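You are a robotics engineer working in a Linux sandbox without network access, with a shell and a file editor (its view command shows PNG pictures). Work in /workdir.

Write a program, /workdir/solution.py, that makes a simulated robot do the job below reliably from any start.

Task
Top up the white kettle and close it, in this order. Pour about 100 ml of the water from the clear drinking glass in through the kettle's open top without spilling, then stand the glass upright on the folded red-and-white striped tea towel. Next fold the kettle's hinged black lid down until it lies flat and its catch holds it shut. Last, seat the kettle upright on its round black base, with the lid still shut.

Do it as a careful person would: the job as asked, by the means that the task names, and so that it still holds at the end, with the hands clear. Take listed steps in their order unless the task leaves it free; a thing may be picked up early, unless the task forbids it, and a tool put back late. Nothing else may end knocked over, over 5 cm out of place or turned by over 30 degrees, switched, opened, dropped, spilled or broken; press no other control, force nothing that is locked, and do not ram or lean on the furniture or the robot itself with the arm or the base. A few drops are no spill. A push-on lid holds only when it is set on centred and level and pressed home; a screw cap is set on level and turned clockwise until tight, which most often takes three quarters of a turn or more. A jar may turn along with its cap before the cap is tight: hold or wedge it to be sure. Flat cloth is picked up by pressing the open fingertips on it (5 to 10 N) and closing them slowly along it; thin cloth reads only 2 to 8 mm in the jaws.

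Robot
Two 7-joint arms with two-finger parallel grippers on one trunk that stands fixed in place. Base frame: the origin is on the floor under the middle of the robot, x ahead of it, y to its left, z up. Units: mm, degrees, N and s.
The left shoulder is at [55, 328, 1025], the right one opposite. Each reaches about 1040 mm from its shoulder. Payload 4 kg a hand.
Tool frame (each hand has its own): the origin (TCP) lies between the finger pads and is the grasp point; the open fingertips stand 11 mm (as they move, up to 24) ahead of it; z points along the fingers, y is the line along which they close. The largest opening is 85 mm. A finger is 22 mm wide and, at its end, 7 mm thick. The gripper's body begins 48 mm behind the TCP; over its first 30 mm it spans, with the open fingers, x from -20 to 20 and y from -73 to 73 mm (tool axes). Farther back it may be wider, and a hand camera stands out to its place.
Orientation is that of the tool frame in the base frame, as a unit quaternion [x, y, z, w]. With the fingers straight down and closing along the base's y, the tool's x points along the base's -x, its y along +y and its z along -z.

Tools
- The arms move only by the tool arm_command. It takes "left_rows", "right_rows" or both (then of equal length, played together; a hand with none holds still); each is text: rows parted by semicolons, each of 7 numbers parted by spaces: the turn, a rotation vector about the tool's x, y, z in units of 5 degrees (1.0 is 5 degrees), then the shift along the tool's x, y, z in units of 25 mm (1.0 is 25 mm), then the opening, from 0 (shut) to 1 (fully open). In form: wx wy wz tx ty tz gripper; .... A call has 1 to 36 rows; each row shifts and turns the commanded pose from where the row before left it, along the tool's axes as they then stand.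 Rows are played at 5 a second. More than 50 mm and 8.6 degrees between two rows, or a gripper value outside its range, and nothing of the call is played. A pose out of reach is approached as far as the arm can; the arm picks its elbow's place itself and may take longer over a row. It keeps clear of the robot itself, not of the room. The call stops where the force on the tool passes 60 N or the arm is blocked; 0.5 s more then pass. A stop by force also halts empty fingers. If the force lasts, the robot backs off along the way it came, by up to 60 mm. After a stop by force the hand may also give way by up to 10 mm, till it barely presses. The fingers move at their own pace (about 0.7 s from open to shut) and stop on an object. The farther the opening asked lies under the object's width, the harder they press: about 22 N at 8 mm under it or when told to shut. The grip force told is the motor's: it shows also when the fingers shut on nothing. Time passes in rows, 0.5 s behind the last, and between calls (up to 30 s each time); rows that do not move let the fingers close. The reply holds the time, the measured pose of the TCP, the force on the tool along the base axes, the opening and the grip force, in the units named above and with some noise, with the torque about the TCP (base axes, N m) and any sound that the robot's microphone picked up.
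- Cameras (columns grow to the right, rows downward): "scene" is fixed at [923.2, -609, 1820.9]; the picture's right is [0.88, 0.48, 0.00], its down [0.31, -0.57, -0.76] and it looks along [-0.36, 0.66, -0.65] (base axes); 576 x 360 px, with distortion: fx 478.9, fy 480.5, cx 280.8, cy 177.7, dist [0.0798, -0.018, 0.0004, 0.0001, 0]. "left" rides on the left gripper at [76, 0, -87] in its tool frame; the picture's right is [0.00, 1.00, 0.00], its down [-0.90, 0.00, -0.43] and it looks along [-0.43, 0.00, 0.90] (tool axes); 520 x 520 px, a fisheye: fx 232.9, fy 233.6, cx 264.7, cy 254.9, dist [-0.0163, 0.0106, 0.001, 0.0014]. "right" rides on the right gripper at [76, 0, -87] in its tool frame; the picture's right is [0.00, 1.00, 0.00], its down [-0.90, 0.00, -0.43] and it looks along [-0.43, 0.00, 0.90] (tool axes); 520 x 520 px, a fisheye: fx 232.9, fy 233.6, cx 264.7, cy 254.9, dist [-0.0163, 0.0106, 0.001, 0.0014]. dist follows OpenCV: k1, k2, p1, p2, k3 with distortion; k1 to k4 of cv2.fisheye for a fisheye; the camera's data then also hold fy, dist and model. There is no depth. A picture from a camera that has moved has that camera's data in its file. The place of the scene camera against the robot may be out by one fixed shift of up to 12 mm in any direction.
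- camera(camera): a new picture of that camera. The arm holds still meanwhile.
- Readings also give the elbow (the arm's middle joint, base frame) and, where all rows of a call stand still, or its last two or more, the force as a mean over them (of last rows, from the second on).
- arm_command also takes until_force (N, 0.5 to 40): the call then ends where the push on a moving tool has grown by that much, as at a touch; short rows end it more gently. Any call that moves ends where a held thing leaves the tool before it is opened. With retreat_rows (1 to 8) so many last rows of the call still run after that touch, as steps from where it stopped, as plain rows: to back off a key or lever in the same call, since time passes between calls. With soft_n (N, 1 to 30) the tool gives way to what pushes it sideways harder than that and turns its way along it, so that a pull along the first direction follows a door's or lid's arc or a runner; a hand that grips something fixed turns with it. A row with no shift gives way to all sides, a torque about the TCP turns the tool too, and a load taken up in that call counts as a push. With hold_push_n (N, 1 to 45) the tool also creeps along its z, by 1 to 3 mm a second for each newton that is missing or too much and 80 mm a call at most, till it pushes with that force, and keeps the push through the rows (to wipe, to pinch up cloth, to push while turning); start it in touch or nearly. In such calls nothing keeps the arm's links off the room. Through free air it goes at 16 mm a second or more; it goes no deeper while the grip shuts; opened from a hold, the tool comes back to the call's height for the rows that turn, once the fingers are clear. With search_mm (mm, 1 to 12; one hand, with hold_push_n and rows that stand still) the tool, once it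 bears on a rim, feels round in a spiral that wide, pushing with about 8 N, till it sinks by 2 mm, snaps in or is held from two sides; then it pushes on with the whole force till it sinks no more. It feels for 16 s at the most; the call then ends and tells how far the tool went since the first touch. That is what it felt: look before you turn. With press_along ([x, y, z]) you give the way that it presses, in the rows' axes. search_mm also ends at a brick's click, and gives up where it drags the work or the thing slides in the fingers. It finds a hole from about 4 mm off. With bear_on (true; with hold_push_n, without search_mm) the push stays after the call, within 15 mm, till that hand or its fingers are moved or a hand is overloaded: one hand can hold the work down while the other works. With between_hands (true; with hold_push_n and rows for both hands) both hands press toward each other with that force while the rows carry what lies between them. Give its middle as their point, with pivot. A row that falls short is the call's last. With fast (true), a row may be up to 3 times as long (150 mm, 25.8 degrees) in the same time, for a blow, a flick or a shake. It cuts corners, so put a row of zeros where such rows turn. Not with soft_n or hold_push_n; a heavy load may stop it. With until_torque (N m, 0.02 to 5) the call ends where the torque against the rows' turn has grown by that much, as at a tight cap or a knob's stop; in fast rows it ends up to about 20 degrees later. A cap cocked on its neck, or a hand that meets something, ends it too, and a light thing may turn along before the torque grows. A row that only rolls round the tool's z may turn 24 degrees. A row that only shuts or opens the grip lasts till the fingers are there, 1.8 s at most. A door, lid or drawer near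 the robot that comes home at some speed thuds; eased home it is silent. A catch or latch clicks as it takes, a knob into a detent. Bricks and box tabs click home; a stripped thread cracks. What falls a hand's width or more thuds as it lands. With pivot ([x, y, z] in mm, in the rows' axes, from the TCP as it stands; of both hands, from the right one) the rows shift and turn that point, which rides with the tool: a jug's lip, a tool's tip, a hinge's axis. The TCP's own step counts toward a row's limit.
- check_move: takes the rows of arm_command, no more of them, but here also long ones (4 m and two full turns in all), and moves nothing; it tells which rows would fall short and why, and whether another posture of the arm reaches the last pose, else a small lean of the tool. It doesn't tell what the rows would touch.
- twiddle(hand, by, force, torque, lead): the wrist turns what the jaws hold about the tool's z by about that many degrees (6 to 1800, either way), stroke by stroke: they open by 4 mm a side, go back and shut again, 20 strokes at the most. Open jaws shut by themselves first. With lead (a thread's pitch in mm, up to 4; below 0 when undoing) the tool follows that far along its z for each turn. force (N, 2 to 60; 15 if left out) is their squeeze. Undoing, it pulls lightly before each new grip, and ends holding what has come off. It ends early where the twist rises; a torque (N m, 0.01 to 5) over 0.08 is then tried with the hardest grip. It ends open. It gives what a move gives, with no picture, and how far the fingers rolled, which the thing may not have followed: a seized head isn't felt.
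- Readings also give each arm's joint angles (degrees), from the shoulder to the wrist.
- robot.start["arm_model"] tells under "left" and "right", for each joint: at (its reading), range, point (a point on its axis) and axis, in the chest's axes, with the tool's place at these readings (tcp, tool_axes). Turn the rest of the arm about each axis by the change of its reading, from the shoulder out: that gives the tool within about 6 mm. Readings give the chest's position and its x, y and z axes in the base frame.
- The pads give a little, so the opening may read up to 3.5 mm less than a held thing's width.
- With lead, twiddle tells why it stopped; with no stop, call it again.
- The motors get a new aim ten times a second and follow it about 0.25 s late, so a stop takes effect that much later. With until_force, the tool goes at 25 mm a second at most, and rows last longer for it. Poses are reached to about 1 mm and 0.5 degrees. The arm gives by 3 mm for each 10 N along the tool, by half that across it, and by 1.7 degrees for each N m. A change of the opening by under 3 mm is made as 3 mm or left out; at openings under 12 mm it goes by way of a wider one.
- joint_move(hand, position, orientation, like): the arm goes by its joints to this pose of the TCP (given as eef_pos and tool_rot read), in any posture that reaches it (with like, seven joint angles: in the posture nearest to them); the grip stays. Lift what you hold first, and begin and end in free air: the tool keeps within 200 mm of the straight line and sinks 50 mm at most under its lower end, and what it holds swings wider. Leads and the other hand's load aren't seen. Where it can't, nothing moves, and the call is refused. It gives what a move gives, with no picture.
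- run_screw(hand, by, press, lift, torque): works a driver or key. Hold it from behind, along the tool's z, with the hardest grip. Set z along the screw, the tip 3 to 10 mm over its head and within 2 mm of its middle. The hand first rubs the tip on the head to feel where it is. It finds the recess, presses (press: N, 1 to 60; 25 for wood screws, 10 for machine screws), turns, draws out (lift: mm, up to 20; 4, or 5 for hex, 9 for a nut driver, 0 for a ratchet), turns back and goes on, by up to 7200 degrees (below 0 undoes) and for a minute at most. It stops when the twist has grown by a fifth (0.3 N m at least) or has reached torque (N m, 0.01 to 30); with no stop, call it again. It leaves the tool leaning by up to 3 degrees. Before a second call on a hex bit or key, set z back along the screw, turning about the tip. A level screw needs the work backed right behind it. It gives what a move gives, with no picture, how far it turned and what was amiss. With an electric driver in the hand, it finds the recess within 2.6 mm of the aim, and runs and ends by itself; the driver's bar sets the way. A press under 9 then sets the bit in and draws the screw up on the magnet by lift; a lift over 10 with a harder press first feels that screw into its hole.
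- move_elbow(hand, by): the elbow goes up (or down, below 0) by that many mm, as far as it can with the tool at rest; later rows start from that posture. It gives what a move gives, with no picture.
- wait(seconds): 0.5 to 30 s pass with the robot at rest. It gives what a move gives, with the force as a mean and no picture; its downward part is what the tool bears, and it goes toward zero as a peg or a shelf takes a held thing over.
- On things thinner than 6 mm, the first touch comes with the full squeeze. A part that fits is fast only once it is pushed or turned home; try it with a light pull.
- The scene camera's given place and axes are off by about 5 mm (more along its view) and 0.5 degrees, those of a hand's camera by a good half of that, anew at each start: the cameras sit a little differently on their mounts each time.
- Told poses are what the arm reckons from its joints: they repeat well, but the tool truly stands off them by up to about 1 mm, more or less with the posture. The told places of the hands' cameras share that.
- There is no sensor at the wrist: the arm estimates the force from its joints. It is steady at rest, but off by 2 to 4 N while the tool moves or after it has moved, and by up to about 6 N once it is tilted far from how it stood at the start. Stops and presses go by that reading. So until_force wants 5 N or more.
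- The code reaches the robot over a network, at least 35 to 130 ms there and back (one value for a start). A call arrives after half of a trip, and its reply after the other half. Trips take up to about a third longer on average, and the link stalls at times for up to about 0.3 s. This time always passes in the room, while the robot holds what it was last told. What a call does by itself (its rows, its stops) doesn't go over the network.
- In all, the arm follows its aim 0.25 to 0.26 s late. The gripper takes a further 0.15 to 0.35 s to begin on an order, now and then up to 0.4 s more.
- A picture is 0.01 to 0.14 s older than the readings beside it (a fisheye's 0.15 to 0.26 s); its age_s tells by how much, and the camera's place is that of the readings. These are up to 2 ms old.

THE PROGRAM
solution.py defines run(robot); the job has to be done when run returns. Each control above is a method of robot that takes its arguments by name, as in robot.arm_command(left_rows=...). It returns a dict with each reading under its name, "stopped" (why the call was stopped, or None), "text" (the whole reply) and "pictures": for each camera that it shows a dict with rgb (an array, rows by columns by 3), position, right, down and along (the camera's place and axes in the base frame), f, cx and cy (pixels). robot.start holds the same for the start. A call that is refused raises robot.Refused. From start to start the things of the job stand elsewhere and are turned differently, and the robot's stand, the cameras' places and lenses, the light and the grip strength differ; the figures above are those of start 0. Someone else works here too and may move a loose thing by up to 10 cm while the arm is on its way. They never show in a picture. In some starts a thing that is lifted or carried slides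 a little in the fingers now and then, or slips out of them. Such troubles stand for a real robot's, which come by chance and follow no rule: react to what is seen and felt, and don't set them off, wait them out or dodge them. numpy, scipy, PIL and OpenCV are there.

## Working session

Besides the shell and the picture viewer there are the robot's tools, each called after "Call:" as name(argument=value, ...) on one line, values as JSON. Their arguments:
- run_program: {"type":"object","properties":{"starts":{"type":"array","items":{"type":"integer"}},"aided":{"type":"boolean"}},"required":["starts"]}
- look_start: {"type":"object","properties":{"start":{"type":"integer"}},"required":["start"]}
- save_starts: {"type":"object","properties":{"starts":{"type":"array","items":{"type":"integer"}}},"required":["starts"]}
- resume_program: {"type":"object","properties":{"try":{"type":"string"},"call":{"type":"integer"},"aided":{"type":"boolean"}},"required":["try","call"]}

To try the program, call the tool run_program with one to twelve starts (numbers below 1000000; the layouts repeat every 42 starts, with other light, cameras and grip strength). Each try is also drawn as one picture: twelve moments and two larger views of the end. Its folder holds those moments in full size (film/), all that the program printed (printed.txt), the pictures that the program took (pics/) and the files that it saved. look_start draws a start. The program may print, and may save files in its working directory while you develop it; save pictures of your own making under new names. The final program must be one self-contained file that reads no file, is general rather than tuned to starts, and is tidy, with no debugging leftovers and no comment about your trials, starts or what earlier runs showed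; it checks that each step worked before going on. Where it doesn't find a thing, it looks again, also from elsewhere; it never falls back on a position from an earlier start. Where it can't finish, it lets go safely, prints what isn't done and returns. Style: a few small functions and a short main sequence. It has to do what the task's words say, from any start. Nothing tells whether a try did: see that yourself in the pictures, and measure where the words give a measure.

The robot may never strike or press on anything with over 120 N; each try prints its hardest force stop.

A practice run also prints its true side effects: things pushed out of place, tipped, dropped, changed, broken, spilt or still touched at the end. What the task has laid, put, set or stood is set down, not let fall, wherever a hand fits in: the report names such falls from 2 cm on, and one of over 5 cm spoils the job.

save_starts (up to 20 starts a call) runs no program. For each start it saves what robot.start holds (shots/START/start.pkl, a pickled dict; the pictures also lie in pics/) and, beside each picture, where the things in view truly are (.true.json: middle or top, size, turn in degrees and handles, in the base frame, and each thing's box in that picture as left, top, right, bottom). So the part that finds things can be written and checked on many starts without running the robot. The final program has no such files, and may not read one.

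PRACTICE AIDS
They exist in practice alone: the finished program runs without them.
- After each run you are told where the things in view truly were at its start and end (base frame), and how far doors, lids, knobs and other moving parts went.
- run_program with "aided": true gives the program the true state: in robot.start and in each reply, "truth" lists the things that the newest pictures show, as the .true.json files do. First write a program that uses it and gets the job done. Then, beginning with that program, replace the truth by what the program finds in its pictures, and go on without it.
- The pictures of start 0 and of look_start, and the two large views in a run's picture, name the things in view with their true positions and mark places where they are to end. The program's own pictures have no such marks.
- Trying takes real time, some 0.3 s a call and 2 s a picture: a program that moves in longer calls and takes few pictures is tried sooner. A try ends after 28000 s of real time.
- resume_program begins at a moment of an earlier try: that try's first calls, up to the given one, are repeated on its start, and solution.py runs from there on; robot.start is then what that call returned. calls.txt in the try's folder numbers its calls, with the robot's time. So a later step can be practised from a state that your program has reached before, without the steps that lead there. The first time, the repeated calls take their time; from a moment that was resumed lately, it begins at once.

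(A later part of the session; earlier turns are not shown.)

```bash
cd /workdir/dev; ls; cat mka.sh; wc -l p1.py p2a.py p2b.py p3.py p2c.py p2d.py p4.py devw.py aid.py; cat p4.py
```

```text
a1.py
a10.py
a11.py
a12.py
a13.py
a14.py
a2.py
a3.py
a4.py
a5.py
a6.py
a7.py
a8.py
a9.py
aid.py
b1.py
b10.py
b2.py
b3.py
b4.py
b5.py
b6.py
b7.py
b8.py
b9.py
base.py
bf.pkl
bs.pkl
c1.py
c10.py
c11.py
c12.py
c13.py
c14.py
c2.py
c3.py
c3b.py
c4.py
c5.py
c6.py
c7.py
c8.py
c9.py
c9s.py
carry.pkl
dbg.py
dbg2.py
dbg3.py
dbg4.py
devw.py
ds.py
e1.py
e10.py
e2.py
e3.py
e4.py
e5.py
e6.py
e7.py
e8.py
e9.py
ed.py
fail5.pkl
fin.pkl
g1.py
h1.py
h10.py
h11.py
h12.py
h13.py
h14.py
h15.py
h15_0.pkl
h15_1.pkl
h15b.py
h16.py
h16b.py
h17.py
h1_0.txt
h1_1.txt
h2.py
h3.py
h4.py
h5.py
h6.py
h7.py
h8.py
h8_0.pkl
h8_1.pkl
h9.py
hang.py
hang2.py
i1.py
i2.py
i3.py
i4.py
i5.py
i6.py
i7.py
k0.pkl
k1.pkl
k1.py
k2.py
k3.py
k4.py
kin.py
kr.pkl
ld.py
lk.py
loc0.pkl
loc1.pkl
m0.png
m1.png
m2.png
m3.png
m4.png
mk1.py
mka.sh
mont.py
mv.pkl
mv.py
mv2.py
mv3.py
mv4.py
o1.txt
o2.txt
ov.py
p1.py
p1_c10.py
p1_c11.py
p1_c12.py
p1_old.py
p2a.py
p2a_old.py
p2b.py
p2b_old.py
p2c.py
p2c_c10.py
p2c_c11.py
p2c_c12.py
p2c_region.py
p2d.py
p2d_c11.py
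p2d_c12.py
p3.py
p3_c10.py
p3_c12.py
p3_old.py
p4.py
p4_c10.py
p4_c11.py
p4_c12.py
p4_c5.py
p4_old.py
pv.py
q.py
r1.png
r1.py
r2.py
r3.py
s1.py
s2.py
s3.py
show.py
sim.py
simall.sh
sl.py
slides.py
t1.py
t10.py
t11.py
t12.py
t13.py
t2.py
t3.py
t4.py
t5.py
t6.py
t7.py
t8.py
t9.py
tab.py
tab2.py
tau2.py
tau3.py
tow.pkl
tr.py
trk
u1.py
u2.py
u3.py
util.py
v.png
v1.py
v2.png
v2.py
w1.py
w2.py
w3.py
w4.py
w5.py
wh.py
x1.py
x10.py
x11.py
x12.py
x13.py
x14.py
x2.py
x3.py
x4.py
x5.py
x6.py
x7.py
x8.py
x9.py
xr.py
z1.py
z2.py
z3.py
z4.py
z5.py
z6.py
z7.py
z8.py
cd /workdir/dev; cat p1.py p2a.py p2b.py p3.py p2c.py p2d.py p4.py devw.py aid.py "$@" > ../solution.py; python -m py_compile ../solution.py
  315 p1.py
   71 p2a.py
   77 p2b.py
  403 p3.py
  178 p2c.py
  159 p2d.py
  430 p4.py
   17 devw.py
   57 aid.py
 1707 total


# ---------------------------------------------------------------- the steps

PORTION = 100.0


def overlook(arm, middle):
    """Raise the arm over the worktop; gives three pictures from its hand and one of the scene."""
    raised, views, pictures = arm.pose, overview(arm, middle), []
    raised[:3, 3] = arm.shoulder + 300 * heading(bearing(raised[:3, 3] - arm.shoulder)) + 255 * UP
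    arm.go([raised])
    arm.unwind(arm.postures(views[0][None], 0, np.zeros(7))[0])
    for view in views:
        arm.go([view])
        pictures.append(arm.look())
    return [hand for hand, _ in pictures] + [pictures[-1][1]]


def calibrate(arm, pictures, plane):
    """Learn from the granite how the cameras sit and show colours; gives the corrected pictures and the bare granite."""
    errors = camera_errors(pictures, plane)
    kinds = [0, 0, 0, 1]
    pictures = [Picture(picture.data, picture.body, errors[kind]) for picture, kind in zip(pictures, kinds)]
    bare = bare_worktop(pictures[:3], plane)
    spots = plane[bare][None, ::7]
    colours = [picture.sample(cv2.blur(picture.colour, (7, 7)), spots)[picture.sees(spots, NO_SPHERES)] for picture in pictures]
    learnt = [(errors[0], np.median(np.vstack(colours[:3]), 0)), (errors[1], np.median(colours[3], 0))]
    arm.cameras = dict(zip(arm.cameras, learnt))
    return [Picture(picture.data, picture.body, *learnt[kind]) for picture, kind in zip(pictures, kinds)], bare


def find_all(arm, world, pictures, middle):
    """Find the things; while some are hidden, look behind the kettle and then around the worktop."""
    if discover(pictures, world):
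        return
    kettle = world.get("kettle", pose(middle))[:3, 3]
    for spot in [kettle + 160 * heading(bearing(kettle - pictures[0].eye)) + 40 * UP, *(middle + ring(200, 40, 5))]:
        print(' again', end='')
        if go_to(arm, world, view_plans(world, spot)) is not None:
            pictures += arm.look()
        if discover(pictures, world) or set(SEEN) - set(world) <= set(BYSTANDERS):
            return
    raise Unfinished("not all things can be found")


def survey(robot):
    """Choose the arm that is nearer to the work, and find the walls and the things."""
    middle = worktop_middle(Picture(robot.start["pictures"]["scene"]))
    arm, idle = sorted((Arm(robot, hand) for hand in ("left", "right")),
                       key=lambda arm: np.linalg.norm(arm.shoulder - middle))
    arm.other = idle
    plane = middle + grid(*[np.arange(-600, 600, 2.5)] * 2, [0])[:, :, 0]
    pictures, bare = calibrate(arm, overlook(arm, middle), plane)
    normals, distances = find_walls(plane, bare, arm.shoulder)
    tiles = plane[::24, ::24].reshape(-1, 3)
    tiles = tiles[(cKDTree(plane[bare][::5]).query(tiles)[0] < 240) & np.all(tiles @ normals.T < distances + 10, 1)]
    idle_limbs = line([*idle.chain(idle.joints)[1][1:], idle.pose[:3, 3]], 25)
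    own_body = np.vstack([*(idle_limbs[:, None] + 5.5 * STAR), *(MAST[:, None] + 4 * STAR), arm.shoulder + COLUMN])
    world = World((normals, distances), own_body, tiles)
    find_all(arm, world, pictures, middle)
    footprints = np.vstack([placed(world[name], SHAPES[name]) for name in world if name not in BYSTANDERS])
    world.walls = normals, np.maximum(distances, np.max(footprints @ normals.T, 0) + 2)
    world.found = dict(world)
    return arm, world


def travel(arm, world, plan, lean):
    """Go to the plan's start; if need be, the empty hand first unwinds its wrist high over the worktop."""
    room, start = Room(arm, world, (), arm.load, arm.width), (arm.pose, arm.lean)
    legs = room.route(start, arm.joints, plan, lean)
    if not legs and not arm.load:
        yaw = bearing(world["kettle"][:3, 3] + world["towel"][:3, 3] - 2 * arm.shoulder)
        rests = {bend: arm.senses * [yaw, 8, 0, 90, 0, bend, 0] for bend in (-20, 20)}
        for rest in rests.values():
            legs = legs or room.route((arm.chain(rest)[0], 0), rest, plan, lean)
            if legs:
                break
        rising = legs and room.route(start, arm.joints, [arm.chain(rests[np.copysign(20, arm.joints[5])])[0]], 0)
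        if not rising:
            print(' cannot', end='')
            return False
        print(' unwind', end='')
        for leg in rising:
            arm.take(*leg)
        arm.unwind(rests[np.copysign(20, arm.joints[5])])
        arm.take([arm.chain(rest)[0]], [rest])
    for leg in legs or ():
        arm.take(*leg)
    print(' cannot' if legs is None else '', end='')
    return legs is not None


def go_to(arm, world, plans, touched=(), to_hold=None):
    """Go to the start of the best plan that can be reached; gives its key, or None."""
    room = Room(arm, world, touched, arm.load or to_hold, arm.width)
    for key, lean in itertools.islice(ranked(room, plans, arm.pose), 12):
        with contextlib.suppress(arm.robot.Refused):
            if travel(arm, world, plans[key], lean):
                return key
    return None


def look_for(arm, world, name):
    """Look for a thing from several places around the one where it was last seen, and at last all over the worktop."""
    pictures = []
    for spot in world[name][:3, 3] + ring(120, 40, 4):
        if go_to(arm, world, view_plans(world, spot, arm.load)) is not None:
            if observe(arm, world, name):
                return
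            pictures += arm.look()
    for score, place in search(pictures, world, name, world.tiles):
        if score > 2 * SEEN[name] and is_free(world, place):
            world[name] = place
            return
    raise Unfinished(f"the {name} cannot be found")


def approach(arm, world, name, planner, touching=True, to_hold=None):
    """Go to the start of the best plan and look at the thing from there; plan anew if something has moved.

    The open lid falls at a touch, so the kettle is first looked at from farther off.
    """
    if name == "kettle" and world.lid_angle and go_to(arm, world, from_afar(planner()), (name,) * touching) is not None:
        observe(arm, world, name)
    for attempt in range(5):
        key, before = go_to(arm, world, planner(), (name,) * touching, to_hold), world.but()
        if key is None:
            raise NoWay(f"there is no clear way to the {name}")
        if not observe(arm, world, name) and not attempt and not arm.hooks:
            look_for(arm, world, name)
        elif all(displacement(other, before[other], world[other]) < 15 for other in before if other != arm.holding):
            plans = planner()
            if key in plans:
                return key, plans[key]
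    raise Unfinished(f"the {name} does not stay in its place")


def inspect(arm, world, name):
    approach(arm, world, name, lambda: view_plans(world, world[name][:3, 3] + 20 * UP), touching=False)


def arrange_kettle(arm, world, score):
    """Slide and turn the kettle, stroke by stroke, if that makes room for the steps to come."""
    for _ in range(8):
        stroke = next_stroke(arm, world, score)
        if stroke is None:
            return
        print(' arrange', np.round([apart(stroke, np.eye(4))[0], turn_of(stroke)[2]]), end='')
        arm.grip(PINCH_OPENING)
        try:
            _, plan = approach(arm, world, "kettle", lambda: pinch_plans(world, world["kettle"] @ stroke))
        except NoWay:
            return
        arm.follow(plan[:2], 15, until_force=15)
        if apart(arm.pose, plan[1])[0] < 5 and 3 < arm.grip(0) < 28:
            arm.guide(plan[1:-1])
            world["kettle"] = world["kettle"] @ stroke
            plan.reverse()
        arm.grip(PINCH_OPENING)
        arm.go(plan[:1], 15)
        observe(arm, world, "kettle")


def set_down(arm, expected):
    """Lower the tool until it bears at the expected height, or again and again above it."""
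    for _ in range(3):
        arm.follow([pose(-8 * UP) @ expected], 3, until_force=8)
        if arm.pose[2, 3] < expected[2, 3] + 3:
            return
    print(' down %.1f' % (arm.pose[2, 3] - expected[2, 3]), end='')


def take_glass(arm, world):
    """Lift the glass; if it slides in the fingers as it comes up, set it down and take it anew."""
    unhindered = {pitch: glass_score(arm, world.but(kettle=pose(-1000 * UP)), pitch) for pitch in GLASS_GRIPS}
    pitch = max(GLASS_GRIPS, key=lambda pitch: unhindered[pitch] - pitch / 3)
    arrange_kettle(arm, world, lambda world: min(pour_score(arm, world, pitch),
                                                 ENOUGH + glass_score(arm, world, pitch) - unhindered[pitch]))
    arm.grip(OPEN)
    inspect(arm, world, "glass")
    for attempt in range(4):
        _, plan = approach(arm, world, "glass", lambda: take_plans(world, glass_grip(pitch)))
        arm.go(plan[:2], 12)
        arm.load, arm.first_grip, world.fill = ("glass", glass_grip(pitch)), glass_grip(pitch), 0
        arm.taken_from = arm.pose @ arm.first_grip
        arm.grip(0)
        if arm.holds():
            arm.follow(plan[2:], 6)
        if arm.holds():
            observe(arm, world)
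            if apart(arm.load[1], arm.first_grip)[0] < 12 or attempt > 1:
                return
            print(' regrasp', end='')
            set_down(arm, arm.taken_from @ np.linalg.inv(arm.load[1]))
        world["glass"], arm.load = arm.taken_from, None
        arm.grip(OPEN)
        arm.go(plan[:1], 15)
    raise Unfinished("the glass cannot be held")


def pour(arm, world):
    """Gauge the water, tilt the glass as far as keeps all but the portion, gauge again and top up if need be."""
    if not arm.load:
        take_glass(arm, world)
    (yaw, side), plan = approach(arm, world, "kettle", lambda: pour_plans(world, arm.load[1]), False)
    if arm.heard_click or not world.lid_angle:
        raise Unfinished("the kettle's lid is not open")

    def tilt(end, step):
        start = tilt_of(arm.load_pose)
        tilts = np.linspace(start, end, 2 + int(abs(end - start) / step))[1:]
        arm.glide([pouring(world, arm.load[1], yaw, side, angle) for angle in tilts], 20)

    def gauge(*tilts):
        for angle in tilts:
            tilt(angle, 6)
            track_load(arm, world, arm.look())
        return VOLUMES[world.fill.argmax()]

    try:
        left = gauge(0, 15, 30)
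        aim = world.to_keep = world.to_keep or max(left - PORTION, 15)
        for _ in range(3):
            if left < world.to_keep + 10:
                break
            tilt(tilt_to_keep(aim), 2)
            arm.call("wait", seconds=2)
            world.fill = -np.abs(VOLUMES - world.to_keep)
            left = gauge(30, 10, 20, 30)
            aim -= left - world.to_keep
    finally:
        tilt(0, 6)
    arm.go(plan[:1], 20)
    poured = PORTION + world.to_keep - left
    if poured < 0.75 * PORTION:
        raise Unfinished(f"only {poured:.0f} ml were poured")
    print(f"About {poured:.0f} ml were poured.")


def stand_glass(arm, world):
    if not arm.load:
        take_glass(arm, world)
    _, plan = approach(arm, world, "towel", lambda: stand_plans(world, arm.load[1]))
    arm.go(plan[:2], 15)
    set_down(arm, plan[2])
    world["glass"], arm.load = pose(TOWEL_TOP * UP) @ standing(arm.load_pose), None
    arm.grip(OPEN)
    arm.go(plan[3:], 12)
    if not observe(arm, world, "glass"):
        inspect(arm, world, "glass")
    if apart(world["glass"], world["towel"])[0] > 55:
        raise Unfinished("the glass does not stand on the towel")
    world.done_with = "glass", "towel"


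def seat_scores(arm, world):
    return {side: seat_score(arm, world, kettle_grip(side))[0] for side in (1, -1)}


def draw_base(arm, world):
    """Draw the base a little nearer, if the arm is too weak to hold the kettle over it."""
    if max(seat_scores(arm, world).values()) < 0 and apart(world["base"], world.found["base"])[0] < 10:
        pull = 35 * heading(bearing(arm.shoulder - world["base"][:3, 3]))
        print(' draw', end='')
        arm.grip(0)
        with contextlib.suppress(NoWay):
            arm.go(approach(arm, world, "base", lambda: draw_plans(world, pull))[1], 5)
            world["base"] = pose(pull) @ world["base"]
            observe(arm, world, "base")


def best_side(arm, world):
    """Make the kettle ready for shutting and lifting, and tell from which side to hook its handle."""
    draw_base(arm, world)
    seats = seat_scores(arm, world)

    def carry_score(world, side):
        return ENOUGH if world.seated else min(hook_score(arm, world, side), ENOUGH + seats[side] - max(seats.values()))

    print(' seats', np.round(list(seats.values())), end='')
    arrange_kettle(arm, world, lambda world: min(lid_score(arm, world), max(carry_score(world, side) for side in seats)))
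    return max(seats, key=lambda side: carry_score(world, side))


def shut_lid(arm, world):
    """Push the lid down until its catch clicks and it is seen to stay flat."""
    best_side(arm, world)
    arm.grip(0)
    for _ in range(3):
        _, plan = approach(arm, world, "kettle", lambda: lid_plans(world))
        arm.follow(plan[:-2], 12)
        set_down(arm, plan[-2])
        arm.go(plan[-1:])
        world.lid_angle = 0 if arm.heard_click else world.lid_angle
        observe(arm, world, "kettle")
        if arm.heard_click and not world.lid_angle:
            return
    if world.lid_angle:
        raise Unfinished("the lid does not stay shut")


def hook_kettle(arm, world, side):
    """Hook the handle and lift the kettle. Tells whether it hangs as it should; if not, it is down again."""
    arm.grip(OPEN)
    inspect(arm, world, "kettle")
    _, plan = approach(arm, world, "kettle", lambda: {side: hook_plan(world, side)}, to_hold=("kettle", kettle_grip(side)))
    arm.go(plan[:2], 12)
    arm.tare, arm.taken_from = arm.tare + arm.weight, world["kettle"]
    arm.go(plan[2:3], 5)
    arm.grip(HOOK_OPENING)
    arm.load = "kettle", hanging_grip(side)
    arm.follow([pose(22 * UP) @ plan[2]], 4)
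    print(' lift %.0f' % arm.weight, end='')
    if arm.weight > 8:
        arm.go(plan[3:], 6)
        observe(arm, world)
        if apart(arm.load[1], hanging_grip(side))[1] < 18:
            return True
    arm.go(plan[2:3], 4)
    return False


def lower_kettle(arm, world, side):
    """Bring the kettle down into the base, as long as it weighs on the hand.

    A cord across the dish draws the base aside meanwhile, and tilts the kettle so that its foot slides to the high side.
    """
    if arm.aloft:
        short = seat_score(arm, world, hanging_grip(side))[1]
        print(' short', short, end='')
        arm.go(approach(arm, world, "base", lambda: seat_plans(arm, world, hanging_grip(side), short))[1][1:2], 6)
    yaw, base = bearing(arm.pose[:3, 2]), world["base"]
    for _ in range(3):
        observe(arm, world, "base")
        print(' off', (world["kettle"] - world["base"])[:3, 3], 'F%.0f' % arm.weight, end='')
        if arm.weight < 5:
            return
        if world.off_centre < 10:
            break
        arm.follow([pose(14 * UP) @ seating(world, arm.load[1], yaw)], 3)
    lead = 0.3 * (world["base"] - base)[:3, 3] + 60 * arm.taken_from[:3, 2] * [1, 1, 0]
    arm.follow([pose(rise * UP + lead) @ seating(world, arm.load[1], yaw) for rise in (14, -6)], 2)


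def unhook(arm, world):
    """Let the kettle stand where it is, and draw the hand out of its handle."""
    side = min((1, -1), key=lambda side: apart(kettle_grip(side), arm.load[1])[1])
    arm.follow([pose(-5 * UP) @ arm.pose], 3)
    observe(arm, world)
    away, low = hook_plan(world, side)[:2]
    world["kettle"], arm.load, arm.opening = world.resting("kettle", world["kettle"]), None, OPEN
    arm.go([low, low, away], 6)
    observe(arm, world, "kettle")


def carry_kettle(arm, world):
    side = best_side(arm, world)
    if not world.seated:
        if hook_kettle(arm, world, side):
            lower_kettle(arm, world, side)
            world.allowance += 1.5
        unhook(arm, world)


def seat_kettle(arm, world):
    """Carry the kettle to its base, until it is seen to sit there with its lid shut."""
    for tries_left in (3, 2, 1, 0):
        arm.grip(OPEN)
        if world.over_base:
            inspect(arm, world, "kettle")
            observe(arm, world, "base")
            print(' final', (world["kettle"] - world["base"])[:2, 3], end='')
        else:
            inspect(arm, world, "base")
        if world.lid_angle:
            shut_lid(arm, world)
        if world.seated:
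            return
        if tries_left:
            carry_kettle(arm, world)
    raise Unfinished("the kettle does not sit on its base")


def let_go(arm, world):
    """Set a load down, where it came from if it is up in the air; then open the hand, back off and look."""
    if arm.load and arm.holds() and arm.aloft:
        down = arm.taken_from @ np.linalg.inv(arm.load[1])
        with contextlib.suppress(Unfinished):
            go_to(arm, world, {"back": [pose(60 * UP) @ down, down]}, ("base",))
    if arm.load and arm.holds():
        down = standing(arm.load_pose) @ np.linalg.inv(arm.load[1])
        arm.follow([pose(10 * UP) @ down], 5, until_force=20)
        set_down(arm, down)
        if arm.hooks:
            return unhook(arm, world)
    if arm.load:
        world[arm.holding], arm.load = world.resting(arm.holding, arm.load_pose), None
    arm.grip(max(arm.opening, PINCH_OPENING) if arm.width < 50 else OPEN)
    back = arm.pose @ pose(-70 * UP)
    arm.follow([back, pose(30 * UP) @ back], 10)
    observe(arm, world)


def attempt(step, arm, world):
    """Do a step, with further goes after trouble. Tells whether it is done."""
    for _ in range(3):
        try:
            step(arm, world)
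            return True
        except (Unfinished, arm.robot.Refused) as trouble:
            print(f"Trouble: {trouble}.")
            with contextlib.suppress(Unfinished, arm.robot.Refused):
                let_go(arm, world)
    return False


STEPS = {pour: "pouring the water", stand_glass: "standing the glass on the towel",
         shut_lid: "shutting the lid", seat_kettle: "seating the kettle on its base"}


def run(robot):
    to_do = list(STEPS)
    try:
        arm, world = survey(robot)
        while to_do and attempt(to_do[0], arm, world):
            del to_do[0]
    except (Unfinished, robot.Refused) as trouble:
        print(f"Trouble: {trouble}.")
    print("Not done: " + ", ".join(STEPS[step] for step in to_do) + "." if to_do else "All done.")
```

```bash
cd /workdir/dev; cat p1.py p2a.py p2b.py
```

```text
"""Top up the kettle from the glass, stand the glass on the towel, shut the lid, seat the kettle.

Units are mm and degrees. A pose is a 4 x 4 matrix in the base frame. A thing's own frame has its
origin under the middle of its foot and z up; the kettle's x points to its handle.
"""
import contextlib
import copy
import functools
import heapq
import itertools

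import cv2
import numpy as np
from scipy.ndimage import binary_erosion
from scipy.optimize import least_squares
from scipy.spatial import cKDTree
from scipy.spatial.transform import Rotation

UP = np.array([0.0, 0.0, 1.0])
WORKTOP, LOW = 910.0, 50.0
OPEN = 85.0
UPPER_ARM, FOREARM, HAND = 420.0, 314.0, 310.0


class Unfinished(Exception):
    """A step could not be done."""


class NoWay(Unfinished):
    """None of the plans for a move is clear."""


# ---------------------------------------------------------------- geometry

def heading(yaw):
    return np.array([np.cos(np.radians(yaw)), np.sin(np.radians(yaw)), 0.0])


def bearing(vector):
    return np.degrees(np.arctan2(vector[1], vector[0]))


def tilt_of(transform):
    return np.degrees(np.arccos(min(transform[2, 2], 1)))


def unit(vectors):
    return vectors / (np.linalg.norm(vectors, axis=-1, keepdims=True) + 1e-12)


def pose(point=(0, 0, 0), turn=(0, 0, 0)):
    """The pose at a point, turned by a rotation vector."""
    result = np.eye(4)
    result[:3, :3], result[:3, 3] = cv2.Rodrigues(np.radians(np.array(turn, float)))[0], point
    return result


def turn_of(transform):
    return np.degrees(Rotation.from_matrix(transform[:3, :3]).as_rotvec())


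def tool(point, yaw, pitch, roll=0):
    """A tool pose that points along yaw, pitched down, with the camera on top before the roll."""
    return pose(point, yaw * UP) @ pose(turn=(0, 90 + pitch, 0)) @ pose(turn=(180 + roll) * UP)


def standing(place):
    """The upright pose on the worktop under a pose."""
    return pose([*place[:2, 3], WORKTOP], bearing(place[:3, 0]) * UP)


def turned(transform, turn, about):
    return pose(about, turn) @ pose(-about) @ transform


def placed(transform, points):
    """Points of a frame in the outer frame; a stack of poses gives a stack of point sets."""
    return points @ transform[..., :3, :3].swapaxes(-1, -2) + transform[..., None, :3, 3]


def carried(transform, spheres):
    """Spheres, as rows of centre and radius, in the outer frame."""
    return np.c_[placed(transform, spheres[:, :3]), spheres[:, 3]]


def blend(poses, mm, degrees, least=1):
    """The straight way through the poses, in steps no longer than given."""
    steps = [poses[0]]
    for a, b in zip(poses, poses[1:]):
        shift, turn = b[:3, 3] - a[:3, 3], turn_of(b @ np.linalg.inv(a))
        count = int(np.ceil(max(np.linalg.norm(shift) / mm, np.linalg.norm(turn) / degrees, least, 1)))
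        for part in np.arange(1, count + 1) / count:
            steps.append(pose(part * shift) @ turned(a, part * turn, a[:3, 3]))
    return np.array(steps)


def apart(a, b):
    """The distance and the angle between two poses."""
    return np.linalg.norm(b[:3, 3] - a[:3, 3]), np.linalg.norm(turn_of(b @ np.linalg.inv(a)))


def wrist_of(poses):
    return poses[..., :3, 3] - HAND * poses[..., :3, 2]


def line(corners, step=10):
    corners = np.array(corners, float)
    return np.vstack([np.linspace(a, b, 1 + int(np.linalg.norm(b - a) / step), endpoint=False)
                      for a, b in zip(corners, corners[1:])] + [corners[-1]])


def ring(radius, height, count):
    angles = np.linspace(0, 2 * np.pi, count, endpoint=False)
    return np.column_stack([radius * np.cos(angles), radius * np.sin(angles), np.full(count, height)])


def lathe(*profile, step=10):
    """Points on a round surface with the given (radius, height) profile."""
    return np.vstack([ring(r, z, 1 + int(2 * np.pi * r / step)) for r, z in line(profile, step)])


def grid(*axes):
    return np.stack(np.meshgrid(*axes, indexing="ij"), -1).astype(float)


def ball_joint(rotations, last):
    """The angles about z, y and z that give each rotation, going on from the last angles without a jump."""
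    first = np.degrees(np.arctan2(rotations[:, 1, 2], rotations[:, 0, 2]))
    third = np.degrees(np.arctan2(rotations[:, 2, 1], -rotations[:, 2, 0]))
    flips = np.unwrap([last[0], *first], period=180)[1:] - first
    second = np.degrees(np.arccos(rotations[:, 2, 2].clip(-1, 1))) * np.cos(np.radians(flips))
    return np.column_stack([first + flips, second, np.unwrap([last[2], *(third + flips)], period=360)[1:]])


# ---------------------------------------------------------------- the arm

class Arm:
    def __init__(self, robot, hand):
        self.robot, self.hand, self.reply = robot, hand, robot.start
        self.model = robot.start["arm_model"][hand]
        self.chest = np.array(robot.start["chest position"])
        self.shoulder = self.chain(self.joints)[1][1]
        upright = np.linalg.inv(self.chain(np.zeros(7))[0])
        self.senses = np.sign([turn_of(self.chain(joints)[0] @ upright).sum() for joints in np.eye(7)])
        self.opening, self.tare = OPEN, 0.0
        self.cameras = {hand: (), "scene": ()}
        self.other = None
        self.heard_click = False
        self.load = self.first_grip = self.taken_from = None

    def call(self, control, **arguments):
        self.reply = getattr(self.robot, control)(**arguments)
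        self.heard_click |= "click" in self.reply["text"]

    def read(self, name):
        return np.array(self.reply[f"{self.hand}_{name}"])

    @property
    def joints(self):
        return self.read("joint angles")

    @property
    def width(self):
        return self.read("gripper_width")

    @property
    def weight(self):
        return -self.read("ft_force")[2] - self.tare

    @property
    def holding(self):
        return self.load and self.load[0]

    @property
    def hooks(self):
        return self.holding == "kettle"

    @property
    def pose(self):
        return pose(self.read("eef_pos"), np.degrees(Rotation.from_quat(self.read("tool_rot")).as_rotvec()))

    @property
    def load_pose(self):
        return self.pose @ self.load[1]

    @property
    def aloft(self):
        return self.load_pose[2, 3] > WORKTOP + LOW

    def chain(self, joints):
        """The tool's pose and a point of each joint at the given joint angles."""
        motion, points = pose(self.chest), []
        for angle, at, point, axis in zip(joints, *(self.model[key] for key in ("at", "point", "axis"))):
            points.append((motion @ [*point, 1])[:3])
            motion = motion @ turned(np.eye(4), (angle - at) * unit(np.array(axis)), np.array(point))
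        rest = pose(self.model["tcp"])
        rest[:3, :3] = np.transpose(self.model["tool_axes"])
        return motion @ rest, np.array(points)

    @property
    def body(self):
        """Spheres that cover the arm and its hand."""
        limb = line([self.shoulder, self.read("elbow"), wrist_of(self.pose)], 50)
        return np.vstack([np.insert(limb, 3, 60, axis=1), carried(self.pose, hand_spheres(self.width)) + [0, 0, 0, 10]])

    def elbow_for(self, wrists, lean):
        """Where the elbow stands when it leans that far to the right of straight up."""
        span = np.linalg.norm(wrists - self.shoulder, axis=-1, keepdims=True)
        out = (wrists - self.shoulder) / span
        right = unit(np.cross(out, UP))
        along = np.minimum((UPPER_ARM ** 2 - FOREARM ** 2 + span ** 2) / (2 * span), UPPER_ARM)
        side = np.cos(np.radians(lean)) * np.cross(right, out) + np.sin(np.radians(lean)) * right
        return self.shoulder + along * out + np.sqrt(UPPER_ARM ** 2 - along ** 2) * side

    @property
    def lean(self):
        leans = np.arange(-120, 121, 10)
        return leans[np.linalg.norm(self.elbow_for(wrist_of(self.pose), leans[:, None]) - self.read("elbow"), axis=1).argmin()]

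    def postures(self, poses, leans, joints):
        """The joint angles for close tool poses and their leans, going on from the given angles."""
        wrists = wrist_of(poses)
        elbows = self.elbow_for(wrists, leans)
        upper, fore = unit(elbows - self.shoulder), unit(wrists - elbows)
        hinge = unit(np.cross(upper, fore))
        upper_axes, fore_axes = (np.stack([np.cross(hinge, limb), hinge, limb], -1) for limb in (upper, fore))
        hand, last = fore_axes.swapaxes(1, 2) @ poses[:, :3, :3] * [-1, -1, 1], joints * self.senses
        bend = np.degrees(np.arccos(np.sum(upper * fore, 1)))
        return np.column_stack([ball_joint(upper_axes, last[:3]), bend, ball_joint(hand, last[4:])]) * self.senses

    def allows(self, postures):
        """Whether the joints keep some degrees from the ends of their ranges, or get no nearer to them."""
        low, high = np.transpose(self.model["range"]) + np.outer([1, -1], [10, 1, 50, 1, 10, 1, 10])
        return np.all((np.minimum(low, self.joints - 3) < postures) & (postures < np.maximum(high, self.joints + 3)))

    def take(self, poses, postures, step_size=20):
        """Go along a leg by the joints. Rows only fill in while the wrist is bent: else the elbow wanders in them."""
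        last = self.joints
        for index, (step, joints) in enumerate(zip(poses, postures), 1):
            if index == len(poses) or (abs(joints[5]) > 5 and np.abs(postures[index] - last).max() > step_size):
                try:
                    self.call("joint_move", hand=self.hand, position=step[:3, 3].tolist(), like=joints.tolist(),
                              orientation=Rotation.from_matrix(step[:3, :3]).as_quat().tolist())
                    self.check(self.reply["stopped"])
                except self.robot.Refused:
                    if last[5] * joints[5] < 20 * 20 or self.follow([step], 15, 4):
                        raise
                last = joints

    def guide(self, poses):
        """Go through the poses in small steps by the joints, with the elbow leaning as it does."""
        poses = blend(poses, 12, 4)
        self.take(poses[1:], self.postures(poses, self.lean, self.joints)[1:], 8)

    def unwind(self, end):
        """Go straight to a posture by the joints, in free air."""
        for joints in np.linspace(self.joints, end, 2 + int(np.abs(end - self.joints).max() / 45))[1:]:
            self.take([self.chain(joints)[0]], [joints])

    def rows(self, steps):
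        moves = np.linalg.inv(steps[:-1]) @ steps[1:]
        rows = [np.r_[turn_of(move) / 5, move[:3, 3] / 25, self.opening / OPEN] for move in moves]
        return {f"{self.hand}_rows": ";".join(" ".join(f"{value:.4f}" for value in row) for row in rows)}

    def follow(self, poses, mm=40, degrees=7, **options):
        """Move through the poses. Gives the reason if the arm stopped early."""
        steps = blend([self.pose, *poses], mm, degrees)[1:]
        for first in range(0, len(steps), 35):
            part = np.array([self.pose, *steps[first:first + 35]])
            self.call("arm_command", **self.rows(part), **options)
            if self.reply["stopped"] or "out of reach" in self.reply["text"]:
                return self.reply["stopped"] or "out of reach"
        return None

    def holds(self):
        """Whether the glass keeps the fingers apart, or the kettle weighs on them wherever it has to hang free."""
        return (self.weight > 6 or not self.aloft) if self.hooks else self.width > 62

    def check(self, stop=None):
        """A lost load is a failure; so is a stop, unless it was only for a load that shifted in the fingers."""
        if self.load and not self.holds():
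            raise Unfinished(f"the {self.holding} has slipped from the hand")
        if stop and "left the tool" not in stop:
            raise Unfinished(f"the arm stopped: {stop}")

    def go(self, poses, mm=40, degrees=7):
        for goal in poses:
            for _ in range(4):
                stop = self.follow([goal], mm, degrees)
                self.check(stop)
                if not stop:
                    break

    def glide(self, poses, mm):
        """Move through close poses without a halt, unless the load shifts."""
        for _ in range(4):
            stop = self.follow(poses, mm)
            self.check(stop)
            if not stop:
                return
            poses = poses[np.argmin([sum(apart(self.pose, step)) for step in poses]):]

    def grip(self, opening):
        """Set the opening and give the width that the fingers reached."""
        self.opening = opening
        self.follow([self.pose])
        return self.width

    def look(self):
        """The pictures of the hand's and the scene's camera, once the arm is at rest."""
        self.call("wait", seconds=0.7)
        body = np.vstack([self.body, self.other.body])
        return [Picture(self.robot.camera(camera=name)["pictures"][name], body, *learnt)
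                for name, learnt in self.cameras.items()]


# ---------------------------------------------------------------- pictures

FISHEYE_ANGLE = 1.09
NO_SPHERES = np.zeros((0, 4))


def hidden(eye, points, spheres):
    """Whether each point lies behind one of the spheres."""
    rays, centres = points - eye, spheres[:, :3] - eye
    along = unit(rays) @ centres.T
    touching = np.sqrt(np.abs(np.sum(centres ** 2, 1) - spheres[:, 3] ** 2))
    return np.any((touching < along) & (along < np.linalg.norm(rays, axis=-1, keepdims=True)), -1)


class Picture:
    """A picture with its camera's pose; the spheres of the robot's own body may block its view."""

    def __init__(self, data, body=NO_SPHERES, error=np.zeros(6), granite=0):
        self.data, self.granite = data, granite
        self.told = pose(data["position"])
        self.told[:3, :3] = np.column_stack([data["right"], data["down"], data["along"]])
        self.camera = self.told @ pose(error[:3], error[3:])
        self.eye = self.camera[:3, 3]
        self.body = body[np.linalg.norm(body[:, :3] - self.eye, axis=1) > body[:, 3]]
        self.colour = np.log(cv2.GaussianBlur(data["rgb"].astype(np.float32), (0, 0), 0.7) + 25)
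        self.light = self.colour.mean(2)

    def project(self, points):
        x, y, z = np.moveaxis((points - self.eye) @ self.camera[:3, :3], -1, 0)
        k, off_axis = self.data["dist"], np.hypot(x, y) + 1e-9
        if self.data["model"] == "fisheye":
            angle = np.arctan2(off_axis, z)
            radius = np.where(angle < FISHEYE_ANGLE, angle * np.polyval([*k[::-1], 1], angle ** 2), 9)
        else:
            slope = np.minimum(off_axis / np.maximum(z, 1e-6), 1.5)
            radius = slope * np.polyval([k[4], k[1], k[0], 1], slope ** 2)
        return np.stack([self.data["cx"] + self.data["f"] * radius * x / off_axis,
                         self.data["cy"] + self.data["fy"] * radius * y / off_axis], -1)

    def sample(self, image, points):
        """The image's values where rows of points appear; zero outside it."""
        return cv2.remap(image, self.project(points).astype(np.float32), None, cv2.INTER_LINEAR)

    def sees(self, points, spheres):
        """Whether each point is in the picture, and behind neither the robot nor one of the spheres."""
        pixels = self.project(points)
        inside = np.all((pixels > 3) & (pixels < np.subtract(self.light.shape[::-1], 4)), -1)
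        return inside & ~hidden(self.eye, points, np.vstack([self.body, spheres]))

    def speckle(self):
        """How strongly each place is speckled like the granite, which reads about 1."""
        xx, yy, xy = (cv2.Sobel(self.light, -1, *order) for order in ((2, 0), (0, 2), (1, 1)))
        spots = cv2.medianBlur(np.clip(400 * np.sqrt(np.abs(xx * yy - xy * xy)), 0, 255).astype(np.uint8), 11)
        return spots.astype(np.float32) / np.percentile(spots, 96)

    def traits(self):
        """Brightness, redness and blueness of each place against the granite's, and its speckle."""
        red, green, blue = np.moveaxis(cv2.GaussianBlur(self.colour, (0, 0), 1.5) - self.granite, -1, 0)
        return np.dstack([green, red - green, blue - green, self.speckle])

    def coolness(self):
        return 3 * (self.traits[..., 2] - self.traits[..., 1])

    def red_or_white(self):
        return self.traits[..., 0] + 2 * self.traits[..., 1]


def worktop_middle(scene):
    """The middle of the granite around the reddest patch, which is the towel."""
    plane = grid(np.arange(0, 1300, 5), np.arange(-1200, 1200, 5), [WORKTOP])[:, :, 0]
    _, redness, blueness, speckle = np.moveaxis(scene.sample(scene.traits, plane), -1, 0)
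    granite = cv2.blur(speckle, (11, 11)) > 0.45
    red = cv2.blur(redness + np.minimum(blueness, 0), (21, 21)) * (cv2.blur(1.0 * granite, (61, 61)) > 0.15)
    towel = plane.reshape(-1, 3)[red.argmax()]
    return plane[granite & (np.linalg.norm(plane - towel, axis=2) < 550)].mean(0)


def overview(arm, middle):
    """Three tool poses high over the worktop that look at it from different sides."""
    yaw, distance = bearing(middle - arm.shoulder), np.hypot(*(middle - arm.shoulder)[:2])
    point = middle - 150 * heading(yaw) + 400 * UP
    pitch = np.interp(distance, [550, 770], [68, 45])
    return [tool(point + 80 * side * heading(yaw + 90), yaw + 10 * side, pitch, -40 * side) for side in (0, -1, 1)]


def grain(picture, plane):
    """The fine pattern that the picture shows on the worktop's plane, with unit contrast."""
    flat = picture.sample(picture.light, plane)
    fine = cv2.GaussianBlur(flat, (0, 0), 1) - cv2.GaussianBlur(flat, (0, 0), 3)
    speckled = picture.sample(picture.speckle, plane) > 0.3
    return speckled * np.clip(fine / np.sqrt(cv2.GaussianBlur(fine ** 2, (0, 0), 3) + 1e-4), -2, 2)


def matches(first, second, plane):
    """Places on the plane where the two pictures show the same patch of granite."""
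    a, b = grain(first, plane), grain(second, plane)
    pairs = []
    for row, column in itertools.product(range(26, len(a) - 26, 14), repeat=2):
        fit = cv2.matchTemplate(b[row - 26:row + 27, column - 26:column + 27],
                                a[row - 10:row + 11, column - 10:column + 11], cv2.TM_CCOEFF_NORMED)
        if fit.max() > 0.65 and np.sum(fit > 0.5 * fit.max()) < 22:
            fine = cv2.resize(fit, None, fx=9, fy=9, interpolation=cv2.INTER_CUBIC)
            shift = (np.array(np.unravel_index(fine.argmax(), fine.shape)) - 148) / 9
            pairs.append([plane[row, column], plane[row, column] + (plane[1, 1] - plane[0, 0]) * [*shift, 0]])
    return np.reshape(pairs, (-1, 2, 3))


def camera_errors(pictures, plane):
    """How the hand's and the scene's camera sit off their told places: so that all views of the granite agree."""
    found = [(views, matches(*views, plane)) for views in itertools.combinations(pictures, 2)]

    def on_worktop(picture, points, errors):
        error = errors[:6] if picture.data["model"] == "fisheye" else errors[6:]
        camera = picture.told @ pose(error[:3], error[3:])
        rays = placed(camera @ np.linalg.inv(picture.told), points) - camera[:3, 3]
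        return (camera[:3, 3] + rays * (WORKTOP - camera[2, 3]) / rays[:, 2:])[:, :2]

    def misfit(errors):
        gaps = [on_worktop(a, pairs[:, 0], errors) - on_worktop(b, pairs[:, 1], errors) for (a, b), pairs in found]
        return np.r_[np.vstack(gaps).ravel(), errors / np.repeat([3, 0.3, 9, 0.5], 3)]

    rough = least_squares(misfit, np.zeros(12), loss="cauchy", f_scale=5).x
    return least_squares(misfit, rough, loss="cauchy", f_scale=0.7).x.reshape(2, 6)


def bare_worktop(pictures, plane):
    """Where on the plane two pictures agree on the granite's pattern."""
    grains = [grain(picture, plane) for picture in pictures]
    agreement = np.max([cv2.blur(a * b, (15, 15)) for a, b in itertools.combinations(grains, 2)], 0)
    return cv2.morphologyEx((agreement > 0.4).astype(np.uint8), cv2.MORPH_OPEN, np.ones((15, 15), np.uint8)) > 0


def find_walls(plane, bare, shoulder):
    """The worktop's two long edges that meet at a right angle away from the robot, as normals and distances."""
    normals = ring(1, 0, 720)
    outline = plane[bare & ~binary_erosion(bare, border_value=1)] @ normals.T
    edges = np.percentile(plane[bare][::9] @ normals.T, 98, axis=0) + np.arange(0, 60, 2)[:, None]
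    votes = np.array([np.exp(-((outline - edge) / 6) ** 2).sum(0) for edge in edges])
    length, distance = votes.max(0), edges[votes.argmax(0), np.arange(len(normals))]
    length[normals @ shoulder > distance] = 0
    corner = np.argmax(length + np.roll(length, 180))
    walls = [wall for wall in (corner, corner - 180) if length[wall] > 20]
    return normals[walls], distance[walls]
```

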